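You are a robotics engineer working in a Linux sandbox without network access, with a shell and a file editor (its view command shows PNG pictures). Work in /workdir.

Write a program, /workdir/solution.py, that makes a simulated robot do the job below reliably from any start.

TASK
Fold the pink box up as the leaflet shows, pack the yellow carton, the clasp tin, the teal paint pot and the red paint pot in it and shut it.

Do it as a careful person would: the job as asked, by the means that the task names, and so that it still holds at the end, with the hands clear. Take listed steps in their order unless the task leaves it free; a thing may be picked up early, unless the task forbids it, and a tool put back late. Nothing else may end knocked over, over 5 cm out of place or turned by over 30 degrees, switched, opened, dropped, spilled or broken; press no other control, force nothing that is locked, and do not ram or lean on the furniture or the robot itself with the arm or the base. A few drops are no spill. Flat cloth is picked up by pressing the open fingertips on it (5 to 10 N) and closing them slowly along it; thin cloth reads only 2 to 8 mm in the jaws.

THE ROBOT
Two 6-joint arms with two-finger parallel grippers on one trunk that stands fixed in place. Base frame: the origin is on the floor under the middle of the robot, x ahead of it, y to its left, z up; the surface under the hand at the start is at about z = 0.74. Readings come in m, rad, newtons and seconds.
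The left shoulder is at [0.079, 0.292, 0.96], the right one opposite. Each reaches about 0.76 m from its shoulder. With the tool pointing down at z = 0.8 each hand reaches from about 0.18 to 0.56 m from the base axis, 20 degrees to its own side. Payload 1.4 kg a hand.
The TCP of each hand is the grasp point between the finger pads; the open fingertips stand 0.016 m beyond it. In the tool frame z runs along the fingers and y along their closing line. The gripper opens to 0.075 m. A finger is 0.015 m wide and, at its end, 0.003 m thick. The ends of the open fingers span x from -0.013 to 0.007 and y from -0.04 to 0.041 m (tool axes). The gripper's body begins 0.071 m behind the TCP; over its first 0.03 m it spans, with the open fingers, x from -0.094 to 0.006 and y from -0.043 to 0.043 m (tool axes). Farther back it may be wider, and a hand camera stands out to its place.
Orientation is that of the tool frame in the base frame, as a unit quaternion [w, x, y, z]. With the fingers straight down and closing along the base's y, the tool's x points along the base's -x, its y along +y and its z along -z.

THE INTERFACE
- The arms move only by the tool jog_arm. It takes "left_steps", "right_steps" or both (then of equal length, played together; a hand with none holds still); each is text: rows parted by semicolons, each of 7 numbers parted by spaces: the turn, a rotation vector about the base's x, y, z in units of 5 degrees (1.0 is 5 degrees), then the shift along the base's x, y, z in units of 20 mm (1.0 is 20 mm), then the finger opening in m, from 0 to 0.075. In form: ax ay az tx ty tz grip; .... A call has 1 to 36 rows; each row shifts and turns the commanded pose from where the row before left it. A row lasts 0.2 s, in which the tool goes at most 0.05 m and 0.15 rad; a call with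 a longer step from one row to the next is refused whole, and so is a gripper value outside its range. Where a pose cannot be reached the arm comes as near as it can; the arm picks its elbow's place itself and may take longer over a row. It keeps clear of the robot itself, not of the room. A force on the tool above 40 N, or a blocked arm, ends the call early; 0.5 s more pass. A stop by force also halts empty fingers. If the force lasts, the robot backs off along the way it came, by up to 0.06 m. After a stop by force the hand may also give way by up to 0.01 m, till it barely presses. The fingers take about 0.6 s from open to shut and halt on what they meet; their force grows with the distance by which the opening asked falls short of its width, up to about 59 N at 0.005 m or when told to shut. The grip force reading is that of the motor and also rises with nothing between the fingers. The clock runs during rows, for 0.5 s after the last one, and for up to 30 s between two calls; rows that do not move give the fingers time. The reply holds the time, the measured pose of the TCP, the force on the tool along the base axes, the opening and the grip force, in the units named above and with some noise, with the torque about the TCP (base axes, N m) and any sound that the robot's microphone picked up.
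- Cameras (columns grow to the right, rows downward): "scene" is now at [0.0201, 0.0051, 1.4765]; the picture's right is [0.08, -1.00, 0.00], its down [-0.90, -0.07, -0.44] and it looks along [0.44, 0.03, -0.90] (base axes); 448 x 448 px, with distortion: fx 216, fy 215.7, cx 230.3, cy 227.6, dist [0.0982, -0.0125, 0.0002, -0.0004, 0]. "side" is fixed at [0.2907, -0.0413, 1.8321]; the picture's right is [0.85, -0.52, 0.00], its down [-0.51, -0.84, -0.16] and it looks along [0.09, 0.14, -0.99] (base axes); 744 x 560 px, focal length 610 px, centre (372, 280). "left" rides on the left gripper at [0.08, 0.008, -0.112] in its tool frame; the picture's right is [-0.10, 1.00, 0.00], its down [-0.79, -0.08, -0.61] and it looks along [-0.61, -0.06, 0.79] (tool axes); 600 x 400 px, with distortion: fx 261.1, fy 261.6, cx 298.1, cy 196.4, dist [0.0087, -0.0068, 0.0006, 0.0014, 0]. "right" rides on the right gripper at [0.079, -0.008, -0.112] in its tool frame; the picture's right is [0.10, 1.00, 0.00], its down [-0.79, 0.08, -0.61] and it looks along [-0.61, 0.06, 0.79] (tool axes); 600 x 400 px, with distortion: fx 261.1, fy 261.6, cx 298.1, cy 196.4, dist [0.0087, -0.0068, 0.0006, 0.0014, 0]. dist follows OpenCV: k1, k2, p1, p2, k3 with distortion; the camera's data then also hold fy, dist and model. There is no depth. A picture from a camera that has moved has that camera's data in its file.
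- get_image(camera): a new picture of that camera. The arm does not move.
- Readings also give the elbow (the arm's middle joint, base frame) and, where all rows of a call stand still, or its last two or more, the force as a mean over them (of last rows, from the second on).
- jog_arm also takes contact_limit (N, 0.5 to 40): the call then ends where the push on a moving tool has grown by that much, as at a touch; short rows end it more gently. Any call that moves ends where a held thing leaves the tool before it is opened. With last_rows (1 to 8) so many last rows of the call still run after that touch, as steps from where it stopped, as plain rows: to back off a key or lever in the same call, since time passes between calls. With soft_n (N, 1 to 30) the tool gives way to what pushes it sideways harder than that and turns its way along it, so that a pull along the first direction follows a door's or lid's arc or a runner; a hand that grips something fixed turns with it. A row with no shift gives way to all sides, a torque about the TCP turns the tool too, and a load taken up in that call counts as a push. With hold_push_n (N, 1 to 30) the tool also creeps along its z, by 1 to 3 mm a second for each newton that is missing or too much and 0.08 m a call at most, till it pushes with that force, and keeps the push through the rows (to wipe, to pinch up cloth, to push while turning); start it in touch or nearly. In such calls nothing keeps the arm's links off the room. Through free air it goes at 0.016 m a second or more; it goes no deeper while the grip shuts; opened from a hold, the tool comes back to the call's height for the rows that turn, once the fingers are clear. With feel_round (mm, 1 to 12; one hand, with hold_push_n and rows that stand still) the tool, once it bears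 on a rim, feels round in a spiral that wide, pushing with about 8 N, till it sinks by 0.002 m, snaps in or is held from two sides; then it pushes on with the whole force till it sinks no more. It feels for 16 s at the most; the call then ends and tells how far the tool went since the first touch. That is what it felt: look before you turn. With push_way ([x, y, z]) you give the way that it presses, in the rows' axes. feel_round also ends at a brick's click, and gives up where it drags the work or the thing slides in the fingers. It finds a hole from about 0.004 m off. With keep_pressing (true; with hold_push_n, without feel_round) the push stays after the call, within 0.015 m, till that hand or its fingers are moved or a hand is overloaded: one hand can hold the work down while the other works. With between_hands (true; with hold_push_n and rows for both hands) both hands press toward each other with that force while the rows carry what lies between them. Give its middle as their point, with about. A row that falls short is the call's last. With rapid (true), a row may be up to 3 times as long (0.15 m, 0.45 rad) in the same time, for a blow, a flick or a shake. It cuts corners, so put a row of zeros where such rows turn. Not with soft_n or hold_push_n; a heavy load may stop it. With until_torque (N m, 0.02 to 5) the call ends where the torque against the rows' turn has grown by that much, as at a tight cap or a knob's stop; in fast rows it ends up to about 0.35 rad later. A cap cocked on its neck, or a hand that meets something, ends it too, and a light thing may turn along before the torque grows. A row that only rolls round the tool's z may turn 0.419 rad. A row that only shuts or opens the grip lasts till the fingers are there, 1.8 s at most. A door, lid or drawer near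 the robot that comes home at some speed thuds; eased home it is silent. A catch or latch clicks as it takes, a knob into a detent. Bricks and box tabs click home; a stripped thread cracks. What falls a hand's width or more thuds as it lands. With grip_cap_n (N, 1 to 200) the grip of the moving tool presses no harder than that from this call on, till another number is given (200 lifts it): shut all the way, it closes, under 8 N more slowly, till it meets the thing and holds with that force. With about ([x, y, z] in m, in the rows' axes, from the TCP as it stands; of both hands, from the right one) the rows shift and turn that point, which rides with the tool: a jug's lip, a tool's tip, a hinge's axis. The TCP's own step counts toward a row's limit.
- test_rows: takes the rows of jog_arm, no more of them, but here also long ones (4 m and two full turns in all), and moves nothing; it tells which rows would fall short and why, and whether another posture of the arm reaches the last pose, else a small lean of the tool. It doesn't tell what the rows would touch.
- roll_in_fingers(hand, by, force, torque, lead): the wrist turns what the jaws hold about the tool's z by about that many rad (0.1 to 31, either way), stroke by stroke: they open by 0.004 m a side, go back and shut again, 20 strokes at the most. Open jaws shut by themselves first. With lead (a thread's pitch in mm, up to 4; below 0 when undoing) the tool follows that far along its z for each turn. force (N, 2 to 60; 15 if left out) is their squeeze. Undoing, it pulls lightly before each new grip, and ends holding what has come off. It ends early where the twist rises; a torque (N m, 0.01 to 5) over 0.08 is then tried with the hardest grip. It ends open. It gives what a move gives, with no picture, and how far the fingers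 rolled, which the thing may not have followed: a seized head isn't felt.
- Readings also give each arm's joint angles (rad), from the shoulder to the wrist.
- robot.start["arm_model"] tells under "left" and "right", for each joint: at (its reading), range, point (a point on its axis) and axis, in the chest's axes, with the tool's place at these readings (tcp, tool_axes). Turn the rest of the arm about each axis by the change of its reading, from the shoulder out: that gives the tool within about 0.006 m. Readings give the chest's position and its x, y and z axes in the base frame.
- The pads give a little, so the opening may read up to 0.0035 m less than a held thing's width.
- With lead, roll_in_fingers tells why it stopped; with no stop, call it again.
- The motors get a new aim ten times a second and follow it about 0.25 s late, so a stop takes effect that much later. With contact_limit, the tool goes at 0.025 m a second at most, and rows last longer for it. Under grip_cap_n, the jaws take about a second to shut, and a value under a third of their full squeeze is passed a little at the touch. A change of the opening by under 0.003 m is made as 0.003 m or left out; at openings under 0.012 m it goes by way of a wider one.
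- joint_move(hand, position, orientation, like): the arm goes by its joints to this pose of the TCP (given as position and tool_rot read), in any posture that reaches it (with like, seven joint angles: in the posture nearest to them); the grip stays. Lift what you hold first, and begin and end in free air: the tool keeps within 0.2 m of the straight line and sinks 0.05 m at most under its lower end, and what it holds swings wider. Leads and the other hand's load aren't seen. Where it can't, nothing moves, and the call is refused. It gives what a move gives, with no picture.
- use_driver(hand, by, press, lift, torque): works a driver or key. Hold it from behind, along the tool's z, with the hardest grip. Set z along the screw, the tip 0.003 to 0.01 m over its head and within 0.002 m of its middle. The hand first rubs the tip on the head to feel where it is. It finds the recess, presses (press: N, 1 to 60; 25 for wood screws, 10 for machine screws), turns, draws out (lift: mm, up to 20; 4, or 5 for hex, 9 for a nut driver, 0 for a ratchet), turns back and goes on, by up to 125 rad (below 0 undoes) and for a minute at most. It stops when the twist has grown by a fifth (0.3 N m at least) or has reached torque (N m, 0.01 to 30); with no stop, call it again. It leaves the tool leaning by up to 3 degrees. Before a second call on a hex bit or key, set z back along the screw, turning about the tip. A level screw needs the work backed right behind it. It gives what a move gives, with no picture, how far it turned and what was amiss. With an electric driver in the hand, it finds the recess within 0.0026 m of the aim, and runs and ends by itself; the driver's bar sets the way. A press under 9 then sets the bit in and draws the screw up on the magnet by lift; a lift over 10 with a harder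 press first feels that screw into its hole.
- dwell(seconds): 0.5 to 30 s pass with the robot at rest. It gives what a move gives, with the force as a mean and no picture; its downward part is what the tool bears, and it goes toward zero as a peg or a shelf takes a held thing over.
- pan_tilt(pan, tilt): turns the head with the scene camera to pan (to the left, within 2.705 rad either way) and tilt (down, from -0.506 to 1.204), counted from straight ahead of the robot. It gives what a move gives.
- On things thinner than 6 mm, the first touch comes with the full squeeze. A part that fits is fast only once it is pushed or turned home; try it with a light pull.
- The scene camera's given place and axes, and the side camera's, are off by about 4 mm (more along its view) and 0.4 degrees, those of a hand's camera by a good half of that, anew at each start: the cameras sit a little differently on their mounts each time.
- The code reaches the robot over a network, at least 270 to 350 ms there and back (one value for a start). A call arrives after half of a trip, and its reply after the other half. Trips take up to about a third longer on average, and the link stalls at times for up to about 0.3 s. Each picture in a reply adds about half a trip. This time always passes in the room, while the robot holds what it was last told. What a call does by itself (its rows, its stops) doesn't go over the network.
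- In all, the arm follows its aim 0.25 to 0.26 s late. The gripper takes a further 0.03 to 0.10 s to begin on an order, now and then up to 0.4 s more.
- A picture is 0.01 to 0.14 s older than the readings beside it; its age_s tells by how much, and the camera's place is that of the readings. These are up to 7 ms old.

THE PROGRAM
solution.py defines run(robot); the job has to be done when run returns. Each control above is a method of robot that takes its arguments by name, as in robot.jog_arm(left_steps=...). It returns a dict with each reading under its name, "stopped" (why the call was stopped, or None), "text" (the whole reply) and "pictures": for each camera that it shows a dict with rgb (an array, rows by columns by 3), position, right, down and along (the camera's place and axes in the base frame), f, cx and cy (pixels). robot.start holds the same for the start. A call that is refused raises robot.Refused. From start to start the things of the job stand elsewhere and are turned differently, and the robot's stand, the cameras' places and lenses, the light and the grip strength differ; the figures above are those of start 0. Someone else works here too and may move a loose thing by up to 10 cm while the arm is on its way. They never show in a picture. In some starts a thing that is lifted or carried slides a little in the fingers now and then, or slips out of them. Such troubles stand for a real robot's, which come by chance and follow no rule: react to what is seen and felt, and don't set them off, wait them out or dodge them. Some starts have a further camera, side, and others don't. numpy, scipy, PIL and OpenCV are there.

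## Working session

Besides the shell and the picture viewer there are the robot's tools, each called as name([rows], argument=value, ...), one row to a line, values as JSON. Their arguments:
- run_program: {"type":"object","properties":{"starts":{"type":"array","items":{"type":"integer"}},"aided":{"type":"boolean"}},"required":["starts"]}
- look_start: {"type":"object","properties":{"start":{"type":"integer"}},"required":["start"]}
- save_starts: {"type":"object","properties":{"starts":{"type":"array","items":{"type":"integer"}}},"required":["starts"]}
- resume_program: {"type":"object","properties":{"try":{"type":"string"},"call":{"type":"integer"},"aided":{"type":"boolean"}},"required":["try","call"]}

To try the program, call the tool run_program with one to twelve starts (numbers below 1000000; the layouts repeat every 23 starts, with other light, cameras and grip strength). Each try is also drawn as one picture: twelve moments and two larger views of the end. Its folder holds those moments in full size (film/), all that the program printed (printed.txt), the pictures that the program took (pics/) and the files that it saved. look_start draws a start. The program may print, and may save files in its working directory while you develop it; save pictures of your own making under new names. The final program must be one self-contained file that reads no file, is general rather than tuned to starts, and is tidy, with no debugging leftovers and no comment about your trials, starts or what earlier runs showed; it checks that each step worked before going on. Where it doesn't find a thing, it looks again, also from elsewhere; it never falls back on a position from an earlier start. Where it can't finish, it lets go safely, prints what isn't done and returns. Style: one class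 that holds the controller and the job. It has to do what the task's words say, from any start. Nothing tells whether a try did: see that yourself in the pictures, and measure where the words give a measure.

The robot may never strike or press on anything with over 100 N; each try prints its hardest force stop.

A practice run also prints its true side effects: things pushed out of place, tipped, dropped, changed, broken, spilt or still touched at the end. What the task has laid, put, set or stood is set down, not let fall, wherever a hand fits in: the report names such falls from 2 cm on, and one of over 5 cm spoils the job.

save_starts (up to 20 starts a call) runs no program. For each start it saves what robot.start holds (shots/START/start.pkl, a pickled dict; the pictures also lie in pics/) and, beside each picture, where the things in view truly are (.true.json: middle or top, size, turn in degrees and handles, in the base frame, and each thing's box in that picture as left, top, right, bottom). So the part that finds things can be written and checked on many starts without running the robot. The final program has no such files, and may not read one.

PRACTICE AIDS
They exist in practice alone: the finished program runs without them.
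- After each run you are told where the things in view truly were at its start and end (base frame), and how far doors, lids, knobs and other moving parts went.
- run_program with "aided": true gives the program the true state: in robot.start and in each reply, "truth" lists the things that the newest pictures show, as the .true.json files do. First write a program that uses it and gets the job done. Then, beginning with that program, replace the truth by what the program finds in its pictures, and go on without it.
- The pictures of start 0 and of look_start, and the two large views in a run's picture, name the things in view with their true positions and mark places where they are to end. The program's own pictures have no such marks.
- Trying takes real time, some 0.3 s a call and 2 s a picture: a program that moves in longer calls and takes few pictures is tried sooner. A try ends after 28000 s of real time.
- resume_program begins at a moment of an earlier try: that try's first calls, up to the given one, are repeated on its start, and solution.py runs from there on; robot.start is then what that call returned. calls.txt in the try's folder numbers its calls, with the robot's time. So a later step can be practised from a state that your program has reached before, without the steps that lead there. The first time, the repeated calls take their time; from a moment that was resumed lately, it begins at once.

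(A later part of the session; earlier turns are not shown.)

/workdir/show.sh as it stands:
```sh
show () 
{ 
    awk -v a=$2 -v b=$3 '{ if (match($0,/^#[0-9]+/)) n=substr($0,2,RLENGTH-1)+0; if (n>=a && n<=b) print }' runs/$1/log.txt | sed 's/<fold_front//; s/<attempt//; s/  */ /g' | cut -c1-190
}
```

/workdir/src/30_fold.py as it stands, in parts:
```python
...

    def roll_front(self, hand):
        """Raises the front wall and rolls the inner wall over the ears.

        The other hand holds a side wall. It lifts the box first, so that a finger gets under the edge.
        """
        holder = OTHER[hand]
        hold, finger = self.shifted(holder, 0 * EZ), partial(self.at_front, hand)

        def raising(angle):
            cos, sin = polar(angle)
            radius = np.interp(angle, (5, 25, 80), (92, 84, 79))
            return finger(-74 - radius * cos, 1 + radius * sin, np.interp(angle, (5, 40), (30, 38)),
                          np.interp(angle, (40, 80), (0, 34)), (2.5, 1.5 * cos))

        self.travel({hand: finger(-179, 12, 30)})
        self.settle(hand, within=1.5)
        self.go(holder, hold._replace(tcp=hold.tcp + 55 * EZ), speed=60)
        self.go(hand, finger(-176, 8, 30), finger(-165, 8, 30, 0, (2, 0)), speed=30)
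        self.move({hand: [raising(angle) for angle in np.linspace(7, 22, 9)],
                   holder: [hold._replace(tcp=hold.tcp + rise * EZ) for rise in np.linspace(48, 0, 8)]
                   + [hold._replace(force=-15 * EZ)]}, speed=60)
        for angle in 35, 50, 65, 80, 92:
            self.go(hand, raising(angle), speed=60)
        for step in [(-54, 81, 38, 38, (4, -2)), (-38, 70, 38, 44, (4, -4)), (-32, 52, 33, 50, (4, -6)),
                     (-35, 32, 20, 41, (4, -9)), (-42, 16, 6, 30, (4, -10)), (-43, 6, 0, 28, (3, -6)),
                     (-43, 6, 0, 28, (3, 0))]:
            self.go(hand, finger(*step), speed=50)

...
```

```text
truly, at the start (base frame, m): pink box middle [0.336, -0.003, 0.741], turned -89.0 degrees; yellow carton middle [0.476, -0.227, 0.753], turned 140.0 degrees; pink box inside top [0.338, -0.003, 0.743], turned -89.0 degrees; clasp tin middle [0.259, -0.213, 0.751], turned -5.0 degrees; teal paint pot middle [0.408, 0.18, 0.756], turned -179.0 degrees; red paint pot middle [0.369, 0.237, 0.756], turned -120.0 degrees; pink box right side middle [0.338, -0.112, 0.741], turned to 0.0 degrees (shut 90.0, open 0.0); pink box right front ear middle [0.241, -0.113, 0.741], turned to -0.0 degrees (shut 90.0, open 0.0); pink box left side middle [0.335, 0.106, 0.741], turned to 0.0 degrees (shut 90.0, open 0.0); pink box left front ear middle [0.238, 0.105, 0.741], turned to -0.0 degrees (shut 90.0, open 0.0); pink box right back ear middle [0.432, -0.11, 0.741], turned to 0.0 degrees (shut 90.0, open 0.0); pink box front wall middle [0.242, -0.004, 0.741], turned to -0.0 degrees (shut 90.0, open 0.0); pink box wall top middle [0.216, -0.005, 0.741], turned to -0.0 degrees (shut 90.0, open 0.0); pink box left back ear middle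 [0.428, 0.108, 0.741], turned to 0.0 degrees (shut 90.0, open 0.0); pink box back wall middle [0.431, -0.001, 0.741], turned to -0.0 degrees (shut 90.0, open 0.0); pink box inner wall middle [0.191, -0.005, 0.741], turned to 0.0 degrees (shut 90.0, open 0.0)
truly, at the end (base frame, m): pink box middle [0.416, -0.033, 0.742], turned -46.0 degrees; yellow carton middle [0.555, -0.341, 0.753], turned -180.0 degrees; pink box inside top [0.418, -0.032, 0.743], turned -46.0 degrees; clasp tin middle [0.331, -0.329, 0.751], turned -81.0 degrees; teal paint pot middle [0.451, 0.235, 0.756], turned -179.0 degrees; red paint pot middle [0.369, 0.237, 0.756], turned -120.0 degrees; green clay dish middle [0.24, 0.376, 0.751], turned -90.0 degrees; stepped side panel middle [0.45, 0.382, 0.854], turned -90.0 degrees; price tag middle [0.325, 0.42, 0.765], turned -90.0 degrees; card holder middle [0.325, 0.42, 0.747], turned -90.0 degrees; pink clay dish middle [0.24, 0.464, 0.751], turned -90.0 degrees; stepped side panel middle [0.45, 0.458, 0.854], turned -90.0 degrees; pink box wall top middle [0.367, -0.081, 0.787], turned to 74.8 degrees (shut 90.0, open 0.0); pink box right front ear middle [0.408, -0.123, 0.765], turned to 89.6 degrees (shut 90.0, open 0.0); pink box front wall middle [0.365, -0.083, 0.764], turned to 89.6 degrees (shut 90.0, open 0.0); pink box inner wall middle [0.37, -0.078, 0.766], turned to 104.0 degrees (shut 90.0, open 0.0)
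truly, parts that move: pink box right side turns from 90 (shut) to 0 (open) degrees: 0 at the start, 0 to 140.6 on the way, 88.5 at the end; pink box right front ear turns from 90 (shut) to 0 (open) degrees: -0 at the start, -10.1 to 152.1 on the way, 89.6 at the end; pink box left side turns from 90 (shut) to 0 (open) degrees: 0 at the start, 0 to 146.2 on the way, 88.5 at the end; pink box left front ear turns from 90 (shut) to 0 (open) degrees: -0 at the start, -27.7 to 147.8 on the way, 89.6 at the end; pink box right back ear turns from 90 (shut) to 0 (open) degrees: 0 at the start, -10.1 to 156.8 on the way, 84 at the end; pink box front wall turns from 90 (shut) to 0 (open) degrees: -0 at the start, -0 to 91.2 on the way, 89.6 at the end; pink box wall top turns from 90 (shut) to 0 (open) degrees: -0 at the start, -0 to 86.4 on the way, 74.8 at the end; pink box left back ear turns from 90 (shut) to 0 (open) degrees: 0 at the start, -27.7 to 157 on the way, 82.8 at the end
Trouble: the tabs of the inner wall did not snap in
Trouble: the tabs of the inner wall did not snap in
Trouble: the tabs of the inner wall did not snap in
survey#44 clear_the_way#86 lay_blank#96 fold_sides#149 fold_ears#201 FAIL#366 fold_front: Stuck('gave up') t664

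start 84: the program ran to its end; ended at 980 s after 540 calls; force stops 0; side effects: none; picture: runs/068_start84/film.png
truly, at the start (base frame, m): pink box middle [0.356, 0.11, 0.741], turned -94.0 degrees; yellow carton middle [0.363, -0.108, 0.753], turned -73.0 degrees; pink box inside top [0.358, 0.11, 0.743], turned -94.0 degrees; clasp tin middle [0.483, -0.098, 0.751], turned 139.0 degrees; teal paint pot middle [0.345, 0.351, 0.756], turned -112.0 degrees; red paint pot middle [0.409, 0.407, 0.756], turned -28.0 degrees; folded t-shirt middle [0.4, -0.463, 0.771], turned -89.0 degrees; pink box left front ear middle [0.266, 0.225, 0.741], turned to -0.0 degrees (shut 90.0, open 0.0); pink box left side middle [0.363, 0.219, 0.741], turned to 0.0 degrees (shut 90.0, open 0.0); folded t-shirt middle [0.391, -0.46, 0.75], turned -91.0 degrees; pink box front wall middle [0.262, 0.116, 0.741], turned to -0.0 degrees (shut 90.0, open 0.0); pink box wall top middle [0.236, 0.118, 0.741], turned to -0.0 degrees (shut 90.0, open 0.0); pink box left back ear middle [0.456, 0.213, 0.741], turned to 0.0 degrees (shut 90.0, open 0.0); pink box inner wall middle [0.211, 0.119, 0.741], turned to -0.0 degrees (shut 90.0, open 0.0); pink box back wall middle [0.45, 0.104, 0.741], turned to -0.0 degrees (shut 90.0, open 0.0); pink box left lid wing middle [0.548, 0.197, 0.741], turned to 0.0 degrees (shut 90.0, open 0.0)
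truly, at the end (base frame, m): pink box middle [0.405, 0.103, 0.741], turned 179.0 degrees; yellow carton middle [0.382, 0.086, 0.756], turned -180.0 degrees; pink box inside top [0.405, 0.101, 0.743], turned 179.0 degrees; clasp tin middle [0.453, 0.082, 0.754], turned 108.0 degrees; red paint pot middle [0.376, 0.134, 0.759], turned -134.0 degrees; pink box right front ear middle [0.347, 0.172, 0.764], turned to 89.6 degrees (shut 90.0, open 0.0); pink box wall top middle [0.405, 0.172, 0.787], turned to 87.9 degrees (shut 90.0, open 0.0); pink box front wall middle [0.405, 0.175, 0.764], turned to 89.3 degrees (shut 90.0, open 0.0); pink box right side middle [0.318, 0.104, 0.764], turned to 89.5 degrees (shut 90.0, open 0.0); pink box inner wall middle [0.405, 0.168, 0.765], turned to 91.2 degrees (shut 90.0, open 0.0); pink box right lid wing middle [0.325, 0.099, 0.767], turned to 99.7 degrees (shut 90.0, open 0.0); pink box lid flap middle [0.405, 0.163, 0.764], turned to 85.1 degrees (shut 90.0, open 0.0); pink box lid middle [0.405, 0.096, 0.784], turned to 94.5 degrees (shut 90.0, open 0.0); folded t-shirt middle [0.4, -0.463, 0.771], turned -89.0 degrees; pink box left front ear middle [0.463, 0.171, 0.764], turned to 89.6 degrees (shut 90.0, open 0.0); folded t-shirt middle [0.391, -0.46, 0.75], turned -91.0 degrees
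truly, parts that move: pink box left front ear turns from 90 (shut) to 0 (open) degrees: -0 at the start, -20.5 to 150.8 on the way, 89.6 at the end; pink box left side turns from 90 (shut) to 0 (open) degrees: 0 at the start, 0 to 143.8 on the way, 89.5 at the end; pink box front wall turns from 90 (shut) to 0 (open) degrees: -0 at the start, -0 to 90.9 on the way, 89.3 at the end; pink box wall top turns from 90 (shut) to 0 (open) degrees: -0 at the start, -0 to 97.7 on the way, 87.9 at the end; pink box left back ear turns from 90 (shut) to 0 (open) degrees: 0 at the start, -20.5 to 154.9 on the way, 89.4 at the end; pink box inner wall turns from 90 (shut) to 0 (open) degrees: -0 at the start, -0 to 109.3 on the way, 91.2 at the end; pink box back wall turns from 90 (shut) to 0 (open) degrees: -0 at the start, -0.5 to 90.5 on the way, 87.5 at the end; pink box left lid wing turns from 90 (shut) to 0 (open) degrees: 0 at the start, -0.1 to 172 on the way, 99.3 at the end
Trouble: the tabs of the inner wall did not snap in
survey#46 clear_the_way#84 lay_blank#96 fold_sides#154 fold_ears#209 fold_front#310 fold_wings#380 fold_flap#412 pack_all#504 close#532 t980

start 85: the program ran to its end; ended at 750 s after 432 calls; force stops 23, the hardest at 56 N; side effects: none; picture: runs/068_start85/film.png
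truly, at the start (base frame, m): pink box middle [0.513, 0.008, 0.741], turned 89.0 degrees; yellow carton middle [0.27, -0.183, 0.753], turned -33.0 degrees; pink box inside top [0.511, 0.008, 0.743], turned 89.0 degrees; clasp tin middle [0.379, -0.196, 0.751], turned -104.0 degrees; teal paint pot middle [0.504, 0.249, 0.756], turned -113.0 degrees; red paint pot middle [0.344, 0.213, 0.756], turned 101.0 degrees; pink box left lid wing middle [0.326, -0.089, 0.742], turned to 0.0 degrees (shut 90.0, open 0.0); pink box right lid wing middle [0.328, 0.109, 0.742], turned to 0.0 degrees (shut 90.0, open 0.0); pink box right back ear middle [0.421, 0.118, 0.741], turned to 0.0 degrees (shut 90.0, open 0.0); pink box left back ear middle [0.418, -0.1, 0.742], turned to 0.0 degrees (shut 90.0, open 0.0); pink box lid middle [0.33, 0.01, 0.742], turned to -0.0 degrees (shut 90.0, open 0.0); pink box lid flap middle [0.245, 0.011, 0.741], turned to 0.0 degrees (shut 90.0, open 0.0); pink box back wall middle [0.419, 0.009, 0.742], turned to 0.0 degrees (shut 90.0, open 0.0); pink box right side middle [0.514, 0.117, 0.741], turned to -0.0 degrees (shut 90.0, open 0.0); pink box left side middle [0.512, -0.102, 0.741], turned to 0.0 degrees (shut 90.0, open 0.0); stepped side panel middle [0.45, 0.432, 0.854], turned -90.0 degrees
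truly, at the end (base frame, m): pink box middle [0.445, -0.018, 0.741], turned -42.0 degrees; yellow carton middle [0.335, -0.369, 0.753], turned 1.0 degrees; pink box inside top [0.447, -0.017, 0.743], turned -42.0 degrees; clasp tin middle [0.349, -0.287, 0.751], turned -134.0 degrees; teal paint pot middle [0.523, 0.304, 0.756], turned -149.0 degrees; red paint pot middle [0.361, 0.275, 0.756], turned 116.0 degrees; green clay dish middle [0.24, 0.426, 0.751], turned -90.0 degrees; stepped side panel middle [0.45, 0.432, 0.854], turned -90.0 degrees; price tag middle [0.325, 0.47, 0.765], turned -90.0 degrees; pink box wall top middle [0.379, -0.093, 0.78], turned to 18.8 degrees (shut 90.0, open 0.0); pink box inner wall middle [0.39, -0.08, 0.796], turned to 75.1 degrees (shut 90.0, open 0.0); card holder middle [0.325, 0.47, 0.747], turned -90.0 degrees; pink box front wall middle [0.389, -0.082, 0.759], turned to 52.2 degrees (shut 90.0, open 0.0); stepped side panel middle [0.45, 0.508, 0.854], turned -90.0 degrees; pink box right front ear middle [0.447, -0.116, 0.772], turned to 81.0 degrees (shut 90.0, open 0.0); pink clay dish middle [0.24, 0.514, 0.751], turned -90.0 degrees
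truly, parts that move: pink box left lid wing turns from 90 (shut) to 0 (open) degrees: 0 at the start, -0.1 to 1.4 on the way, 1.2 at the end; pink box right lid wing turns from 90 (shut) to 0 (open) degrees: 0 at the start, -0.1 to 1.5 on the way, 1.3 at the end; pink box right back ear turns from 90 (shut) to 0 (open) degrees: 0 at the start, -10 to 157.6 on the way, 81.2 at the end; pink box left back ear turns from 90 (shut) to 0 (open) degrees: 0 at the start, -23.4 to 153.6 on the way, 81.4 at the end; pink box lid turns from 90 (shut) to 0 (open) degrees: -0 at the start, -0.3 to 0.1 on the way, -0.3 at the end; pink box lid flap turns from 90 (shut) to 0 (open) degrees: 0 at the start, 0 to 0.4 on the way, 0.4 at the end; pink box back wall turns from 90 (shut) to 0 (open) degrees: 0 at the start, -1.3 to 15.4 on the way, 0.2 at the end; pink box right side turns from 90 (shut) to 0 (open) degrees: -0 at the start, -0 to 140.5 on the way, 71.9 at the end
Trouble: the tabs of the inner wall did not snap in
Trouble: the tabs of the inner wall did not snap in
Trouble: the tabs of the inner wall did not snap in
survey#44 clear_the_way#100 lay_blank#135 fold_sides#188 fold_ears#243 FAIL#432 fold_front: Stuck('gave up') t750

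start 86: the program ran to its end; ended at 918 s after 507 calls; force stops 0; side effects: none; picture: runs/068_start86/film.png
truly, at the start (base frame, m): pink box middle [0.431, -0.088, 0.741], turned -88.0 degrees; yellow carton middle [0.358, -0.269, 0.753], turned 17.0 degrees; pink box inside top [0.433, -0.088, 0.743], turned -88.0 degrees; clasp tin middle [0.63, -0.296, 0.751], turned -49.0 degrees; teal paint pot middle [0.507, 0.136, 0.756], turned -34.0 degrees; red paint pot middle [0.482, 0.205, 0.756], turned 104.0 degrees; pink box right front ear middle [0.339, -0.201, 0.741], turned to -0.0 degrees (shut 90.0, open 0.0); pink box inner wall middle [0.285, -0.094, 0.741], turned to 0.0 degrees (shut 90.0, open 0.0); pink box wall top middle [0.311, -0.093, 0.741], turned to -0.0 degrees (shut 90.0, open 0.0); pink box front wall middle [0.337, -0.092, 0.741], turned to -0.0 degrees (shut 90.0, open 0.0); pink clay dish middle [0.34, 0.414, 0.751], turned -90.0 degrees; green cat key ring middle [0.33, 0.537, 0.773], turned -90.0 degrees; green clay dish middle [0.34, 0.326, 0.751], turned -90.0 degrees; blue bear key ring middle [0.39, 0.537, 0.773], turned -90.0 degrees; pink box right side middle [0.435, -0.197, 0.741], turned to 0.0 degrees (shut 90.0, open 0.0); price tag middle [0.425, 0.37, 0.765], turned -90.0 degrees
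truly, at the end (base frame, m): pink box middle [0.403, 0.029, 0.741], turned 180.0 degrees; yellow carton middle [0.382, 0.011, 0.756], turned 1.0 degrees; pink box inside top [0.403, 0.027, 0.743], turned 180.0 degrees; clasp tin middle [0.454, 0.008, 0.754], turned -48.0 degrees; teal paint pot middle [0.435, 0.065, 0.759], turned -108.0 degrees; red paint pot middle [0.371, 0.062, 0.759], turned 29.0 degrees; green clay dish middle [0.34, 0.326, 0.751], turned -90.0 degrees; pink clay dish middle [0.34, 0.414, 0.751], turned -90.0 degrees; price tag middle [0.425, 0.37, 0.765], turned -90.0 degrees; pink box right front ear middle [0.345, 0.097, 0.764], turned to 89.6 degrees (shut 90.0, open 0.0); pink box wall top middle [0.403, 0.097, 0.787], turned to 89.0 degrees (shut 90.0, open 0.0); card holder middle [0.425, 0.37, 0.747], turned -90.0 degrees; pink box front wall middle [0.403, 0.101, 0.764], turned to 89.3 degrees (shut 90.0, open 0.0); pink box inner wall middle [0.403, 0.094, 0.764], turned to 90.1 degrees (shut 90.0, open 0.0); pink box lid flap middle [0.403, 0.089, 0.765], turned to 85.5 degrees (shut 90.0, open 0.0); stepped side panel middle [0.55, 0.332, 0.854], turned -90.0 degrees
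truly, parts that move: pink box right front ear turns from 90 (shut) to 0 (open) degrees: -0 at the start, -20.1 to 150.7 on the way, 89.6 at the end; pink box inner wall turns from 90 (shut) to 0 (open) degrees: 0 at the start, 0 to 102 on the way, 90.1 at the end; pink box wall top turns from 90 (shut) to 0 (open) degrees: -0 at the start, -0 to 98.4 on the way, 89 at the end; pink box front wall turns from 90 (shut) to 0 (open) degrees: -0 at the start, -0 to 90.7 on the way, 89.3 at the end; pink box right side turns from 90 (shut) to 0 (open) degrees: 0 at the start, 0 to 143.4 on the way, 89.4 at the end; pink box left front ear turns from 90 (shut) to 0 (open) degrees: -0 at the start, -27.9 to 147.8 on the way, 89.6 at the end; pink box left side turns from 90 (shut) to 0 (open) degrees: 0 at the start, -0.1 to 146.6 on the way, 89.4 at the end; pink box back wall turns from 90 (shut) to 0 (open) degrees: -0 at the start, -0 to 90.5 on the way, 87.3 at the end
survey#44 clear_the_way#98 lay_blank#109 fold_sides#171 fold_ears#226 fold_front#267 fold_wings#338 fold_flap#373 pack_all#469 close#499 t918

start 87: the program ran to its end; ended at 934 s after 491 calls; force stops 0; side effects: none; picture: runs/068_start87/film.png
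truly, at the start (base frame, m): pink box middle [0.414, -0.018, 0.741], turned -88.0 degrees; yellow carton middle [0.413, -0.213, 0.753], turned -147.0 degrees; pink box inside top [0.415, -0.018, 0.743], turned -88.0 degrees; clasp tin middle [0.691, -0.198, 0.751], turned -95.0 degrees; teal paint pot middle [0.573, 0.161, 0.756], turned 174.0 degrees; red paint pot middle [0.39, 0.242, 0.756], turned -135.0 degrees; folded t-shirt middle [0.45, -0.563, 0.771], turned -89.0 degrees; folded t-shirt middle [0.441, -0.56, 0.75], turned -91.0 degrees; pink box left front ear middle [0.314, 0.088, 0.741], turned to -0.0 degrees (shut 90.0, open 0.0); pink box left side middle [0.411, 0.091, 0.741], turned to 0.0 degrees (shut 90.0, open 0.0); pink box wall top middle [0.294, -0.022, 0.741], turned to -0.0 degrees (shut 90.0, open 0.0); pink box front wall middle [0.319, -0.021, 0.741], turned to -0.0 degrees (shut 90.0, open 0.0); pink box inner wall middle [0.268, -0.023, 0.741], turned to -0.0 degrees (shut 90.0, open 0.0); pink box left back ear middle [0.504, 0.093, 0.741], turned to 0.0 degrees (shut 90.0, open 0.0); pink box back wall middle [0.508, -0.016, 0.741], turned to -0.0 degrees (shut 90.0, open 0.0); green clay dish middle [0.34, 0.426, 0.751], turned -90.0 degrees
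truly, at the end (base frame, m): pink box middle [0.401, 0.064, 0.741], turned -180.0 degrees; yellow carton middle [0.378, 0.046, 0.756], turned 180.0 degrees; pink box inside top [0.401, 0.062, 0.743], turned -180.0 degrees; clasp tin middle [0.446, 0.046, 0.754], turned -154.0 degrees; teal paint pot middle [0.437, 0.097, 0.759], turned 99.0 degrees; red paint pot middle [0.372, 0.096, 0.759], turned 151.0 degrees; pink box right front ear middle [0.343, 0.132, 0.764], turned to 89.6 degrees (shut 90.0, open 0.0); pink box wall top middle [0.401, 0.132, 0.787], turned to 83.1 degrees (shut 90.0, open 0.0); green clay dish middle [0.34, 0.426, 0.751], turned -90.0 degrees; pink box front wall middle [0.401, 0.136, 0.764], turned to 89.4 degrees (shut 90.0, open 0.0); pink box inner wall middle [0.401, 0.129, 0.765], turned to 95.9 degrees (shut 90.0, open 0.0); pink box lid flap middle [0.401, 0.124, 0.764], turned to 85.2 degrees (shut 90.0, open 0.0); pink box right side middle [0.315, 0.064, 0.764], turned to 89.5 degrees (shut 90.0, open 0.0); pink box right lid wing middle [0.322, 0.059, 0.768], turned to 99.6 degrees (shut 90.0, open 0.0); pink box lid middle [0.401, 0.057, 0.784], turned to 94.4 degrees (shut 90.0, open 0.0); pink box left front ear middle [0.459, 0.132, 0.764], turned to 89.6 degrees (shut 90.0, open 0.0)
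truly, parts that move: pink box left front ear turns from 90 (shut) to 0 (open) degrees: -0 at the start, -22 to 151.9 on the way, 89.6 at the end; pink box left side turns from 90 (shut) to 0 (open) degrees: 0 at the start, 0 to 144.3 on the way, 89.7 at the end; pink box wall top turns from 90 (shut) to 0 (open) degrees: -0 at the start, -0 to 98.6 on the way, 83.1 at the end; pink box front wall turns from 90 (shut) to 0 (open) degrees: -0 at the start, -0 to 90.7 on the way, 89.4 at the end; pink box inner wall turns from 90 (shut) to 0 (open) degrees: -0 at the start, -0 to 111.4 on the way, 95.9 at the end; pink box left back ear turns from 90 (shut) to 0 (open) degrees: 0 at the start, -22 to 154.4 on the way, 89.4 at the end; pink box back wall turns from 90 (shut) to 0 (open) degrees: -0 at the start, -0 to 90.5 on the way, 87.4 at the end; pink box right front ear turns from 90 (shut) to 0 (open) degrees: -0 at the start, -30.5 to 152.6 on the way, 89.6 at the end
survey#47 clear_the_way#85 lay_blank#96 fold_sides#158 fold_ears#211 fold_front#254 fold_wings#323 fold_flap#355 pack_all#453 close#483 t934

start 88: the program ran to its end; ended at 933 s after 507 calls; force stops 1, the hardest at 40 N; side effects: none; picture: runs/068_start88/film.png
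truly, at the start (base frame, m): pink box middle [0.346, 0.019, 0.741], turned -67.0 degrees; yellow carton middle [0.33, -0.341, 0.753], turned 138.0 degrees; pink box inside top [0.348, 0.02, 0.743], turned -67.0 degrees; clasp tin middle [0.259, -0.2, 0.751], turned -175.0 degrees; teal paint pot middle [0.304, 0.242, 0.756], turned 37.0 degrees; red paint pot middle [0.416, 0.271, 0.756], turned 64.0 degrees; pink box left back ear middle [0.391, 0.156, 0.741], turned to 0.0 degrees (shut 90.0, open 0.0); pink box right front ear middle [0.299, -0.119, 0.741], turned to -0.0 degrees (shut 90.0, open 0.0); pink box left side middle [0.304, 0.12, 0.741], turned to 0.0 degrees (shut 90.0, open 0.0); pink box right side middle [0.388, -0.081, 0.741], turned to 0.0 degrees (shut 90.0, open 0.0); stepped side panel middle [0.45, 0.382, 0.854], turned -90.0 degrees; pink box left lid wing middle [0.48, 0.182, 0.741], turned to 0.0 degrees (shut 90.0, open 0.0); pink box back wall middle [0.433, 0.056, 0.741], turned to -0.0 degrees (shut 90.0, open 0.0); pink box left front ear middle [0.215, 0.083, 0.741], turned to -0.0 degrees (shut 90.0, open 0.0); pink box right back ear middle [0.475, -0.045, 0.741], turned to 0.0 degrees (shut 90.0, open 0.0); pink box front wall middle [0.259, -0.017, 0.741], turned to -0.0 degrees (shut 90.0, open 0.0)
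truly, at the end (base frame, m): pink box middle [0.408, 0.031, 0.741], turned 179.0 degrees; yellow carton middle [0.381, 0.011, 0.756], turned 179.0 degrees; pink box inside top [0.408, 0.029, 0.743], turned 179.0 degrees; clasp tin middle [0.448, 0.012, 0.754], turned 95.0 degrees; teal paint pot middle [0.439, 0.059, 0.759], turned -8.0 degrees; red paint pot middle [0.376, 0.061, 0.759], turned -26.0 degrees; green clay dish middle [0.24, 0.376, 0.751], turned -90.0 degrees; stepped side panel middle [0.45, 0.382, 0.854], turned -90.0 degrees; price tag middle [0.325, 0.42, 0.765], turned -90.0 degrees; card holder middle [0.325, 0.42, 0.747], turned -90.0 degrees; stepped side panel middle [0.45, 0.458, 0.854], turned -90.0 degrees; pink box right front ear middle [0.35, 0.1, 0.764], turned to 89.6 degrees (shut 90.0, open 0.0); pink clay dish middle [0.24, 0.464, 0.751], turned -90.0 degrees; pink box wall top middle [0.409, 0.1, 0.787], turned to 84.9 degrees (shut 90.0, open 0.0); pink box front wall middle [0.409, 0.103, 0.764], turned to 89.4 degrees (shut 90.0, open 0.0); pink box inner wall middle [0.409, 0.096, 0.765], turned to 94.2 degrees (shut 90.0, open 0.0)
truly, parts that move: pink box left back ear turns from 90 (shut) to 0 (open) degrees: 0 at the start, -8.2 to 158.3 on the way, 89.4 at the end; pink box right front ear turns from 90 (shut) to 0 (open) degrees: -0 at the start, -27.9 to 147.8 on the way, 89.6 at the end; pink box left side turns from 90 (shut) to 0 (open) degrees: 0 at the start, 0 to 139.6 on the way, 89.6 at the end; pink box right side turns from 90 (shut) to 0 (open) degrees: 0 at the start, -0.2 to 146.8 on the way, 89.6 at the end; pink box left lid wing turns from 90 (shut) to 0 (open) degrees: 0 at the start, -0.1 to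 172 on the way, 98.9 at the end; pink box back wall turns from 90 (shut) to 0 (open) degrees: -0 at the start, -0.1 to 90.6 on the way, 88.2 at the end; pink box left front ear turns from 90 (shut) to 0 (open) degrees: -0 at the start, -8.2 to 148.3 on the way, 89.6 at the end; pink box right back ear turns from 90 (shut) to 0 (open) degrees: 0 at the start, -27.9 to 157.7 on the way, 90.6 at the end
survey#46 clear_the_way#64 lay_blank#82 fold_sides#139 fold_ears#196 fold_front#240 fold_wings#347 fold_flap#382 pack_all#470 close#499 t933
```

```bash
cd /workdir; . ./show.sh; sq(){ sed 's/roll_front/rf/; s/ | [0-9]* [-0-9]* / | /' | cut -c1-140; }; echo 83; show 068_start83 208 255 | sq; echo 85;  show 068_start85 250 280 | sq
```

```text
83
#209 t404 travel<rf r tip [ 21.3 -186.4 10.3] err [-0.7 -7.4 -1.7] F [0 1 2] w0 | 2 y-45 t0
#210 t407 travel<rf r tip [ 21.4 -184.5 7.5] err [-0.6 -5.5 -4.5] F [ 1 -2 -1] w0 | 2 y-45 t0
#211 t409 rf l tip [-87.8 20.1 68.6] err [-2.5 0.2 -0.4] F [-3 -1 -2] w2 LS=74 | 33 y-45 t16
#212 t410 rf r tip [ 23.9 -161.4 6.8] err [ 1.7 3.3 -1.3] F [-1 -3 2] w0 | 33 y-45 t16
#213 t413 rf r tip [ 24.8 -152.6 31.3] err [ 2.6 0.4 -1.6] F [ 2 -1 -4] w0 l tip [-92. 23.5 10.9] err [-6.4 3.4 -3.1] F [ 4 1 10] w2 LS=90 F
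#214 t414 rf r tip [ 25.7 -144.7 43.9] err [ 2.1 -2.6 -4.6] F [-1 -2 -5] w0 FW=19 WT=14 IW=12 | 1 y-45 t0
#215 t416 rf r tip [ 26.4 -135.2 54.1] err [ 0.2 -5. -6.6] F [ 0 -4 -3] w8 LFE=80 FW=24 WT=22 IW=14 | 1 y-45 t0
#216 t418 rf r tip [ 31. -116.8 64.5] err [ 1.5 -0.4 -2.7] F [-2 -5 2] w22 LFE=87 FW=45 WT=20 IW=10 | 1 y-44 t0
#217 t419 rf r tip [ 34.3 -98.9 68.4] err [1.2 2.2 0. ] F [-4 -5 1] w33 FW=65 WT=17 IW=7 | 1 y-44 t0
#218 t420 rf r tip [ 35.5 -81.5 70.3] err [-0.5 3.1 0.7] F [-1 -5 3] w33 LFE=89 RFE=84 FW=77 | 1 y-44 t0
#219 t421 rf r tip [ 38. -66. 70.] err [0. 2.9 0.7] F [ 0 -4 1] w36 RFE=92 FW=89 | 1 y-44 t0
#220 t423 rf r tip [ 38.7 -51.1 58.1] err [0.7 4.1 1.5] F [-1 -7 3] w44 RFE=103 FW=91 WT=36 IW=13 | 1 y-44 t0
#221 t424 rf r tip [ 38.6 -44.6 41.3] err [0.6 8. 2.7] F [-1 -5 7] w50 RS=78 RFE=117 WT=63 | 1 y-44 t0
#222 t425 rf r tip [ 38.8 -44. 31.5] err [0.8 9.8 6.3] F [ -1 -14 25] w41 RS=92 LFE=95 RFE=120 WT=84 | 1 y-44 t0
 >> #223 stopped in row 2 (right hand): the force on the tool passed its limit at 49 N (the readings are from after the stop); the commanded
#224 t428 move l tip [-90.4 24.4 10.4] err [-4.9 4.3 -3.6] F [-5 2 13] w2 LFE=99 | 1 y-44 t0
#224 t428 rf STOP r tip [ 39. -41.7 36.5] err [0.5 3.5 0.5] F [-2 -6 16] w39 | 1 y-44 t0
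 >> #225 stopped in row 4 (right hand): the force on the tool passed its limit at 48 N (the readings are from after the stop); the commanded
#226 t430 move l tip [-90.4 24.6 10.4] err [-4.9 4.4 -3.6] F [ 3 4 12] w2 RFE=118 WT=82 IW=16 | 1 y-44 t0
#226 t430 rf STOP r tip [ 39.1 -41.7 37.6] err [-0. 0.1 -0. ] F [ 0 -3 17] w38 | 1 y-44 t0
 >> #227 stopped in row 4 (right hand): the force on the tool passed its limit at 48 N (the readings are from after the stop); the commanded
#228 t433 move l tip [-90.7 24.2 10. ] err [-5.1 3.9 -4. ] F [-4 4 15] w2 LFE=104 RFE=117 WT=74 IW=28 | 1 y-43 t0
#228 t433 rf STOP r tip [ 39.1 -42.3 38. ] err [ 0.1 0.8 -0.1] F [ 1 -1 18] w37 | 1 y-43 t0
#229 t435 latch r tip [ 39.8 -55.2 13.8] err [ 1.7 9.2 -1.2] F [ 1 3 15] w18 RS=89 LFE=90 RFE=90 FW=88 WT=86 IW=77 | 1 y-44 t0
#230 t436 latch r tip [ 39. -54.5 13.7] err [ 1. 6. -1.3] F [-2 -4 14] w17 WT=83 IW=81 | 1 y-44 t0
#231 t437 release<latch l tip [-88.9 23.5 12.2] err [-3.4 3.3 -1.8] F [1 3 2] w2 | 1 y-44 t0
#232 t439 release<latch l tip [-86.9 20.6 12.6] err [-1.6 0.6 -1.4] F [2 1 1] w44 IW=83 | 1 y-44 t0
#233 t440 release<latch l tip [-86.7 19.8 80.3] err [-1.3 -0.1 -3.7] F [ 0 0 -3] w44 WT=81 | 1 y-44 t0
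#234 t442 travel<press<latch l tip [-55. -68.1 56.8] err [-0. -0.2 -1.2] F [ 0 -1 3] w0 RFE=92 FW=90 WT=75 IW=93 | 1 y-44 t0
#235 t444 press<latch l tip [-59. -68.8 42.9] err [-3.9 -0.9 -5. ] F [-3 -1 16] w0 RFE=90 WT=72 IW=108 | 3 y-44 t1
#236 t445 latch l tip [-64. -69.1 39.5] err [-8.6 -1.1 -8.3] F [-2 0 23] w0 | 3 y-44 t1
#237 t447 latch r tip [ 39.6 -61. 7.7] err [ 1.4 4.7 -7.2] F [1 4 0] w14 WT=71 | 2 y-44 t1
#238 t448 latch r tip [ 37.8 -60.5 7.4] err [-0.2 0.5 -7.6] F [ 0 -3 1] w9 WT=72 | 2 y-45 t1
#239 t450 latch l tip [-65.9 -69.4 36.4] err [-10.3 -1.3 -11.3] F [-1 -2 23] w0 | 2 y-45 t1
#240 t451 latch r tip [ 39.2 -62.3 5.9] err [ 1.1 3.5 -9. ] F [ 0 5 -1] w14 IW=106 | 2 y-45 t1
#241 t453 latch r tip [ 37.8 -61.1 6.6] err [-0.1 0. -8.4] F [ 0 -4 0] w9 | 2 y-45 t0
#242 t454 latch l tip [-66.6 -69.3 35.4] err [-11. -1.2 -12.4] F [ 0 -4 22] w0 | 2 y-45 t0
#243 t455 latch r tip [ 38.9 -63. 6.4] err [ 0.7 2.9 -8.5] F [ 0 5 -1] w14 | 2 y-45 t0
#244 t456 latch r tip [ 37.9 -62.2 6.3] err [ 0. -1.1 -8.7] F [-2 -5 1] w9 WT=74 | 2 y-46 t0
#245 t458 latch l tip [-67.5 -69.7 34.8] err [-11.8 -1.7 -12.9] F [ 1 -2 22] w0 | 2 y-46 t0
#246 t459 latch r tip [ 38.1 -63.6 6.4] err [-0.1 2.4 -8.5] F [ 2 5 -2] w14 | 2 y-46 t0
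#247 t461 latch r tip [ 37. -62.3 6.3] err [-0.9 -1.3 -8.7] F [-1 -3 1] w9 | 2 y-46 t0
#248 t462 latch r tip [ 37.5 -68.4 6.3] err [-0.6 -2.2 -8.6] F [ 0 4 -2] w56 | 2 y-46 t0
#249 t464 latch r tip [ 36.2 -69.8 53. ] err [-1.9 -3.6 -9. ] F [ 0 1 -2] w56 | 2 y-46 t0
#250 t466 let_go<latch l tip [-56.1 -67. 104.4] err [-1. 1. -3.5] F [ 0 0 -2] w0 r tip [ 37.2 -70.2 113. ] err [-0.8 -4.1 -9. ] F [ 0 1 -2] 
 TROUBLE #250 Stuck('the tabs of the inner wall did not snap in') ['attempt', 'fold_front']
#251 t467 release<withdraw l tip [-55.9 -67. 104.5] err [ 0.1 -0. 0.1] F [ 0 0 -2] w0 | 2 y-46 t0
#252 t468 release<withdraw l tip [-55.4 -67.3 105.2] err [ 0.6 -0.3 0.8] F [ 1 1 -2] w20 | 2 y-46 t0
#253 t469 release<withdraw l tip [-56.9 -66.2 174.8] err [-0.8 0.7 0.4] F [ 0 1 -3] w20 | 2 y-46 t0
#254 t470 release<withdraw r tip [ 37.3 -69.9 113.4] err [0.1 0.1 0.1] F [ 0 1 -1] w56 | 2 y-46 t0
#255 t472 release<withdraw r tip [ 37.6 -70. 114. ] err [0.3 0. 0.8] F [ 0 -1 -1] w75 | 2 y-46 t0
85
#250 t474 travel<rf r tip [ 21.6 -177.2 11.9] err [-0.4 1.7 -0.1] F [0 0 4] w0 | 2 y-45 t0
#251 t475 settle<rf r tip [ 22.1 -178.1 11.2] err [ 0.1 0.8 -0.8] F [ 0 1 -1] w0 | 2 y-45 t0
#252 t476 rf l tip [-87.7 14.1 69. ] err [-1.6 -1.1 -0.1] F [ 1 1 -3] w2 LS=74 | 33 y-45 t16
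#253 t478 rf r tip [ 23.8 -164. 7.9] err [ 1.8 1. -0.1] F [ 0 -4 1] w0 | 32 y-44 t16
#254 t480 rf r tip [ 27.2 -151.7 32. ] err [ 4.9 1.3 -0.8] F [ 4 1 -4] w0 l tip [-89.9 18.2 12. ] err [-3.6 2.7 -2. ] F [ 2 2 15] w2 LS=89 F
#255 t482 rf r tip [ 27.7 -143.7 44.8] err [ 4. -1.5 -3.7] F [ 0 -1 -4] w0 FW=22 WT=14 IW=12 | 1 y-45 t0
#256 t483 rf r tip [ 28.4 -131.2 58.8] err [ 2.1 -1.3 -2.1] F [ 0 -1 -3] w8 LFE=85 FW=35 WT=16 | 1 y-44 t0
#257 t485 rf r tip [ 30.5 -115.4 67.6] err [1.1 0.8 0.3] F [-2 -5 1] w21 LFE=87 FW=54 WT=14 IW=9 | 1 y-44 t0
#258 t486 rf r tip [ 32.6 -98.2 69.9] err [-0.5 2.8 1.4] F [-2 -6 3] w34 RFE=82 FW=72 WT=12 IW=7 | 1 y-44 t0
#259 t487 rf r tip [ 35.8 -82.7 70.8] err [-0.1 1.7 1.2] F [ 0 -5 0] w34 LFE=89 RFE=87 FW=83 | 1 y-44 t0
#260 t488 rf r tip [ 38.3 -67.1 69.9] err [0.4 1.9 0.6] F [-1 -6 2] w36 RFE=96 FW=91 WT=16 IW=10 | 1 y-44 t0
#261 t490 rf r tip [ 38.4 -53.4 57.8] err [0.4 1.8 1.2] F [-1 -8 4] w44 RFE=106 WT=39 IW=14 | 1 y-43 t0
#262 t491 rf r tip [ 39.6 -48.6 42.8] err [1.6 4. 4.2] F [-1 -5 8] w50 RS=78 LFE=91 RFE=118 WT=64 | 1 y-43 t0
#263 t492 rf r tip [ 38.9 -48.3 33.7] err [0.9 5.5 8.5] F [ -1 -13 24] w41 RS=92 RFE=121 WT=83 | 1 y-43 t0
 >> #264 stopped in row 2 (right hand): the force on the tool passed its limit at 42 N (the readings are from after the stop); the commanded
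#265 t494 move l tip [-88.6 18.3 11.4] err [-2.4 2.7 -2.6] F [-2 3 18] w2 LFE=98 | 1 y-43 t0
#265 t494 rf STOP r tip [ 39. -46.9 38.4] err [0.5 3.8 0.5] F [ 0 -3 16] w38 | 1 y-43 t0
 >> #266 stopped in row 4 (right hand): the force on the tool passed its limit at 49 N (the readings are from after the stop); the commanded
#267 t497 move l tip [-88.4 18.2 11.3] err [-2.1 2.6 -2.7] F [-5 1 18] w2 RFE=119 WT=81 IW=17 | 1 y-43 t0
#267 t497 rf STOP r tip [ 39.1 -47.1 39.4] err [ 0.1 0.3 -0.1] F [ 1 -2 18] w37 | 1 y-43 t0
 >> #268 stopped in row 4 (right hand): the force on the tool passed its limit at 47 N (the readings are from after the stop); the commanded
#269 t499 move l tip [-88.3 18.8 11.5] err [-2. 3.2 -2.5] F [-2 1 17] w2 IW=19 | 1 y-43 t0
#269 t499 rf STOP r tip [ 38.8 -47.1 40.2] err [-0.1 0.1 -0.1] F [ 0 -5 17] w36 | 1 y-43 t0
 >> #270 stopped in row 5 (right hand): the force on the tool passed its limit at 47 N (the readings are from after the stop); the commanded
#271 t502 move l tip [-88.1 18.6 11.5] err [-1.8 3. -2.5] F [-5 -1 16] w2 RFE=117 WT=75 IW=26 | 1 y-43 t0
#271 t502 latch STOP r tip [ 38.9 -47.7 40.4] err [0.2 4. 0.1] F [-1 -4 16] w34 | 1 y-43 t0
 >> #272 stopped in row 1 (right hand): the force on the tool passed its limit at 45 N (the readings are from after the stop); the commanded
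#273 t505 move l tip [-88.1 18.4 11.6] err [-1.9 2.7 -2.4] F [ 0 3 16] w2 LFE=93 | 1 y-43 t0
#273 t505 latch STOP r tip [ 39.5 -50.1 41.5] err [0.4 4.7 0. ] F [ 1 0 15] w32 | 1 y-43 t0
#274 t506 release<latch l tip [-87.1 17.6 13.2] err [-0.9 2. -0.8] F [-6 1 2] w2 LFE=92 | 1 y-43 t0
#275 t507 release<latch l tip [-86.4 15.7 12.4] err [-0.4 0.2 -1.6] F [2 1 0] w44 RFE=115 | 1 y-43 t0
#276 t508 release<latch l tip [-86.9 14.5 80. ] err [-0.7 -1. -4. ] F [ 0 0 -4] w44 | 1 y-43 t0
#277 t510 travel<press<latch l tip [-56.9 -69.3 56.4] err [-1.9 -1.3 -1.5] F [0 0 3] w0 | 1 y-43 t0
#278 t511 settle<press<latch l tip [-55.5 -68.1 56.2] err [-0.5 -0.2 -1.8] F [-5 -1 2] w0 WT=77 | 1 y-43 t0
#279 t512 settle<press<latch l tip [-53.7 -67.3 58.8] err [1.3 0.7 0.8] F [-3 -1 -1] w0 RFE=113 | 1 y-43 t0
#280 t513 settle<press<latch l tip [-53.7 -66.3 58.7] err [1.3 1.7 0.7] F [ 2 0 -1] w0 | 1 y-43 t0
```

```bash
cd /workdir; cat > rs.py <<'EOF'
import glob,re,sys
for f in sorted(sum((glob.glob('runs/%s*/log.txt'%a) for a in sys.argv[1:]),[])):
    out=[]; on=False; mx=0; n=0; st={}
    for l in open(f):
        for k,v in re.findall(r'\b(RS|LS|RFE|WT|IW)=(-?\d+)',l): st[k]=int(v)
        if 'MARK fold_sides' in l: out.append('S%s/%s'%(st['LS'],st['RS']))
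        if 'MARK fold_ears' in l: on=True; out.append('E%s/%s'%(st['LS'],st['RS'])); continue
        if not on: continue
        if 'MARK fold_front' in l or 'TROUBLE' in l: out.append('END %s/%s'%(st.get('WT'),st.get('IW'))+(' TROUBLE' if 'TROUBLE' in l else '')); break
        if re.search(r' (latch|press<latch)',l): n+=1
        if 'click' in l: out.append('click%d@%d'%(l.count('click'),n))
        if not n:
            mx=max(mx,st['RFE'])
            m=re.search(r'RS=(\d+)',l)
            if m: out.append(m[1])
        if n==1 and mx: out.append('maxRFE %d'%mx); mx=0
    print(f[5:16],*out)
EOF
python rs.py 065 068; . ./show.sh;  sq(){ sed 's/roll_front/rf/; s/ | [0-9]* [-0-9]* / | /' | cut -c1-130; }; show 068_start84 236 252 | sq
```

```text
065_start66 S81/83 E77/78 83 90 maxRFE 98 click2@4 END 82/97
065_start68 S82/80 E78/76 82 90 88 maxRFE 104 click2@9 END 82/97
065_start69 S82/83 E77/78 85 91 88 maxRFE 97 click2@5 END 80/99
065_start70 S80/82 E76/79 77 79 86 90 88 maxRFE 98 click2@4 END 81/98
065_start71 S82/82 E77/77 84 90 88 maxRFE 97 click2@4 END 82/97
065_start72 S80/82 E77/79 77 84 90 maxRFE 98 click2@4 END 80/98
065_start73 S82/82 E77/77 86 90 89 maxRFE 101 click2@5 END 80/99
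065_start74 S72/83 E69/79 84 91 88 maxRFE 97 END 54/61 TROUBLE
065_start75 S81/82 E77/77 84 90 89 maxRFE 98 click2@4 END 81/98
065_start76 S71/83 E68/79 85 90 89 maxRFE 97 click2@19 END 85/94
065_start77 S78/83 E74/80 84 90 88 maxRFE 98 click2@4 END 80/99
065_start78 S81/81 E76/76 84 91 88 maxRFE 103 click2@4 END 82/97
068_start74 S81/84 E78/79 85 90 88 maxRFE 97 click2@4 END 87/92
068_start76 S80/83 E77/78 84 91 maxRFE 97 click2@15 END 86/93
068_start79 S71/83 E68/79 83 90 88 maxRFE 98 click2@10 END 86/93
068_start80 S76/83 E72/78 76 78 84 90 88 maxRFE 98 click2@4 END 87/92
068_start81 S81/84 E77/79 84 90 maxRFE 98 click2@13 END 88/91
068_start82 S81/82 E77/77 84 90 88 maxRFE 101 click2@4 END 87/92
068_start83 S82/72 E77/69 78 92 maxRFE 120 END 74/106 TROUBLE
068_start84 S80/80 E77/76 maxRFE 90 END None/None TROUBLE
068_start85 S81/72 E77/68 78 92 maxRFE 121 END 52/43 TROUBLE
068_start86 S81/82 E77/77 84 90 88 maxRFE 101 click2@4 END 89/90
068_start87 S81/82 E77/79 85 90 88 maxRFE 97 click2@4 END 83/96
068_start88 S71/82 E68/77 82 90 maxRFE 100 click2@7 END 85/94
#236 t431 rf r tip [ 39.8 -46.2 6.1] err [ 1.7 10.2 0.1] F [ 2 5 -1] w27 RFE=90 | 1 y-44 t0
#237 t432 latch r tip [ 39.5 -67. 13.5] err [ 1.4 -2. -1.4] F [ 1 6 -2] w16 RFE=82 | 1 y-44 t0
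#238 t434 latch r tip [ 39.9 -59.8 15.4] err [2. 1.2 0.4] F [-2 -4 1] w2 RFE=90 | 2 y-44 t0
#239 t435 release<latch l tip [-83.3 23.7 14.1] err [2.1 3.6 0.1] F [-5 0 5] w2 | 1 y-44 t0
#240 t437 release<latch l tip [-83.4 23.9 14.4] err [2. 3.7 0.4] F [-2 -1 1] w44 LS=81 | 2 y-44 t0
#241 t438 release<latch l tip [-85.6 24.3 83.4] err [-0.1 4.2 -0.6] F [ 0 1 -2] w44 | 2 y-44 t0
#242 t440 travel<press<latch l tip [-53.9 -68.4 57.7] err [ 1. -0.4 -0.3] F [1 1 4] w0 | 2 y-44 t0
#243 t442 press<latch l tip [-53.8 -66.7 45. ] err [ 1. 1.3 -3.1] F [ 1 -1 6] w0 LS=85 | 2 y-44 t0
#244 t443 latch l tip [-54.1 -66.1 42.1] err [ 0.7 1.8 -6. ] F [ 7 -2 9] w0 LS=88 | 2 y-44 t0
#245 t444 latch r tip [ 39.8 -67.3 13.5] err [ 1.8 -1.2 -1.5] F [ 0 7 -2] w14 LS=92 RFE=82 | 2 y-45 t0
#246 t446 latch r tip [ 39.1 -61.9 15.2] err [ 1.2 -0.9 0.2] F [1 6 2] w2 RFE=89 | 2 y-45 t0
#247 t447 latch l tip [-60.3 -65.7 37.9] err [ -5.1 2.1 -10. ] F [ 1 -1 15] w0 FW=0 | 1 y-45 t0
#248 t448 latch r tip [ 39.6 -66.5 13.4] err [ 1.6 -0.4 -1.6] F [ 2 4 -2] w14 RFE=82 | 2 y-45 t0
#249 t450 latch r tip [ 39.9 -62.1 15.1] err [ 2. -1.1 0.1] F [-1 0 2] w2 RFE=89 | 2 y-45 t0
#250 t451 latch l tip [-61. -65.5 37.4] err [ -5.8 2.3 -10.5] F [ 2 -2 16] w0 | 2 y-45 t0
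#251 t452 latch r tip [ 40.1 -67.9 13. ] err [ 2.1 -1.8 -2. ] F [ 1 5 -1] w14 RFE=82 | 2 y-45 t0
#252 t454 latch r tip [ 39.2 -63.1 15.3] err [ 1.3 -2. 0.3] F [-2 -7 0] w2 RS=74 RFE=89 | 2 y-46 t0
```

```bash
cd /workdir; . ./show.sh; for r in 067_start74 068_start76 068_start79 068_start81 068_start88 068_start87; do echo $r; grep -a "latch l tip\|run l tip\|  l tip\|click\| latch r tip" runs/$r/log.txt | grep -v "release\|travel\|settle\|let_go" | sed 's/<fold_front//; s/<attempt//; s/  */ /g; s/ | [0-9]* [-0-9]* / | /; s/ t[0-9]* / /; s/latch//' | awk '/ l tip|click/ {print} / r tip/ && /WT=|IW=/ {print "    " $0}' | cut -c1-110 | head -12; done;  show 068_start84 218 224 | cut -c1-150
```

```text
067_start74
#250 l tip [-56.3 -67.5 47.7] err [-1.3 0.5 -0.3] F [ 0 0 12] w0 | 2 y-44 t0
#251 l tip [-57.9 -66.6 46.4] err [-2.9 1.3 -1.5] F [ 1 0 16] w0 | 2 y-44 t0
#252 l tip [-60. -67.2 44.7] err [-4.8 0.8 -3.2] F [-2 -1 20] w0 | 2 y-44 t0
#253 l tip [-62.1 -67.1 42.8] err [-6.7 1. -5. ] F [-1 0 20] w0 | 2 y-44 t0
#254 l tip [-63.4 -68.1 41.1] err [-7.9 -0.1 -6.7] F [ 3 -1 21] w0 | 2 y-44 t0
 >> #255 heard: click, click
068_start76
 >> #279 heard: click, click
068_start79
 >> #240 heard: click, click
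068_start81
 >> #275 heard: click, click
068_start88
 >> #235 heard: click, click
068_start87
 >> #249 heard: click, click
#219 t408 travel<roll_front r tip [ 22.5 -177.9 13.2] err [0.5 1.1 1.2] F [-1 0 3] w0 | 418 37 1 y-45 t0
#220 t409 settle<roll_front r tip [ 21.4 -180.2 11.4] err [-0.6 -1.3 -0.6] F [ 0 -1 3] w0 | 418 37 1 y-45 t0
#221 t410 settle<roll_front r tip [ 22.7 -178.1 12.3] err [0.8 0.9 0.3] F [-1 -1 0] w0 | 418 37 1 y-45 t0
#222 t412 roll_front l tip [-83.4 21.5 65.9] err [ 2. 1.5 -3.1] F [ 1 1 -3] w2 LS=75 | 419 39 30 y-45 t15
#223 t413 roll_front r tip [ 22.8 -161.9 10.4] err [0.8 3. 2.3] F [-1 -5 2] w0 FW=2 | 420 42 29 y-44 t15
#224 t416 roll_front r tip [ 24.4 -145. 39.4] err [2.4 7.5 6.2] F [-1 -1 -4] w0 l tip [-83.9 24.8 13. ] err [ 1.6 4.6 -1. ] F [-1 3 16] w2 LS=90 | 425
```

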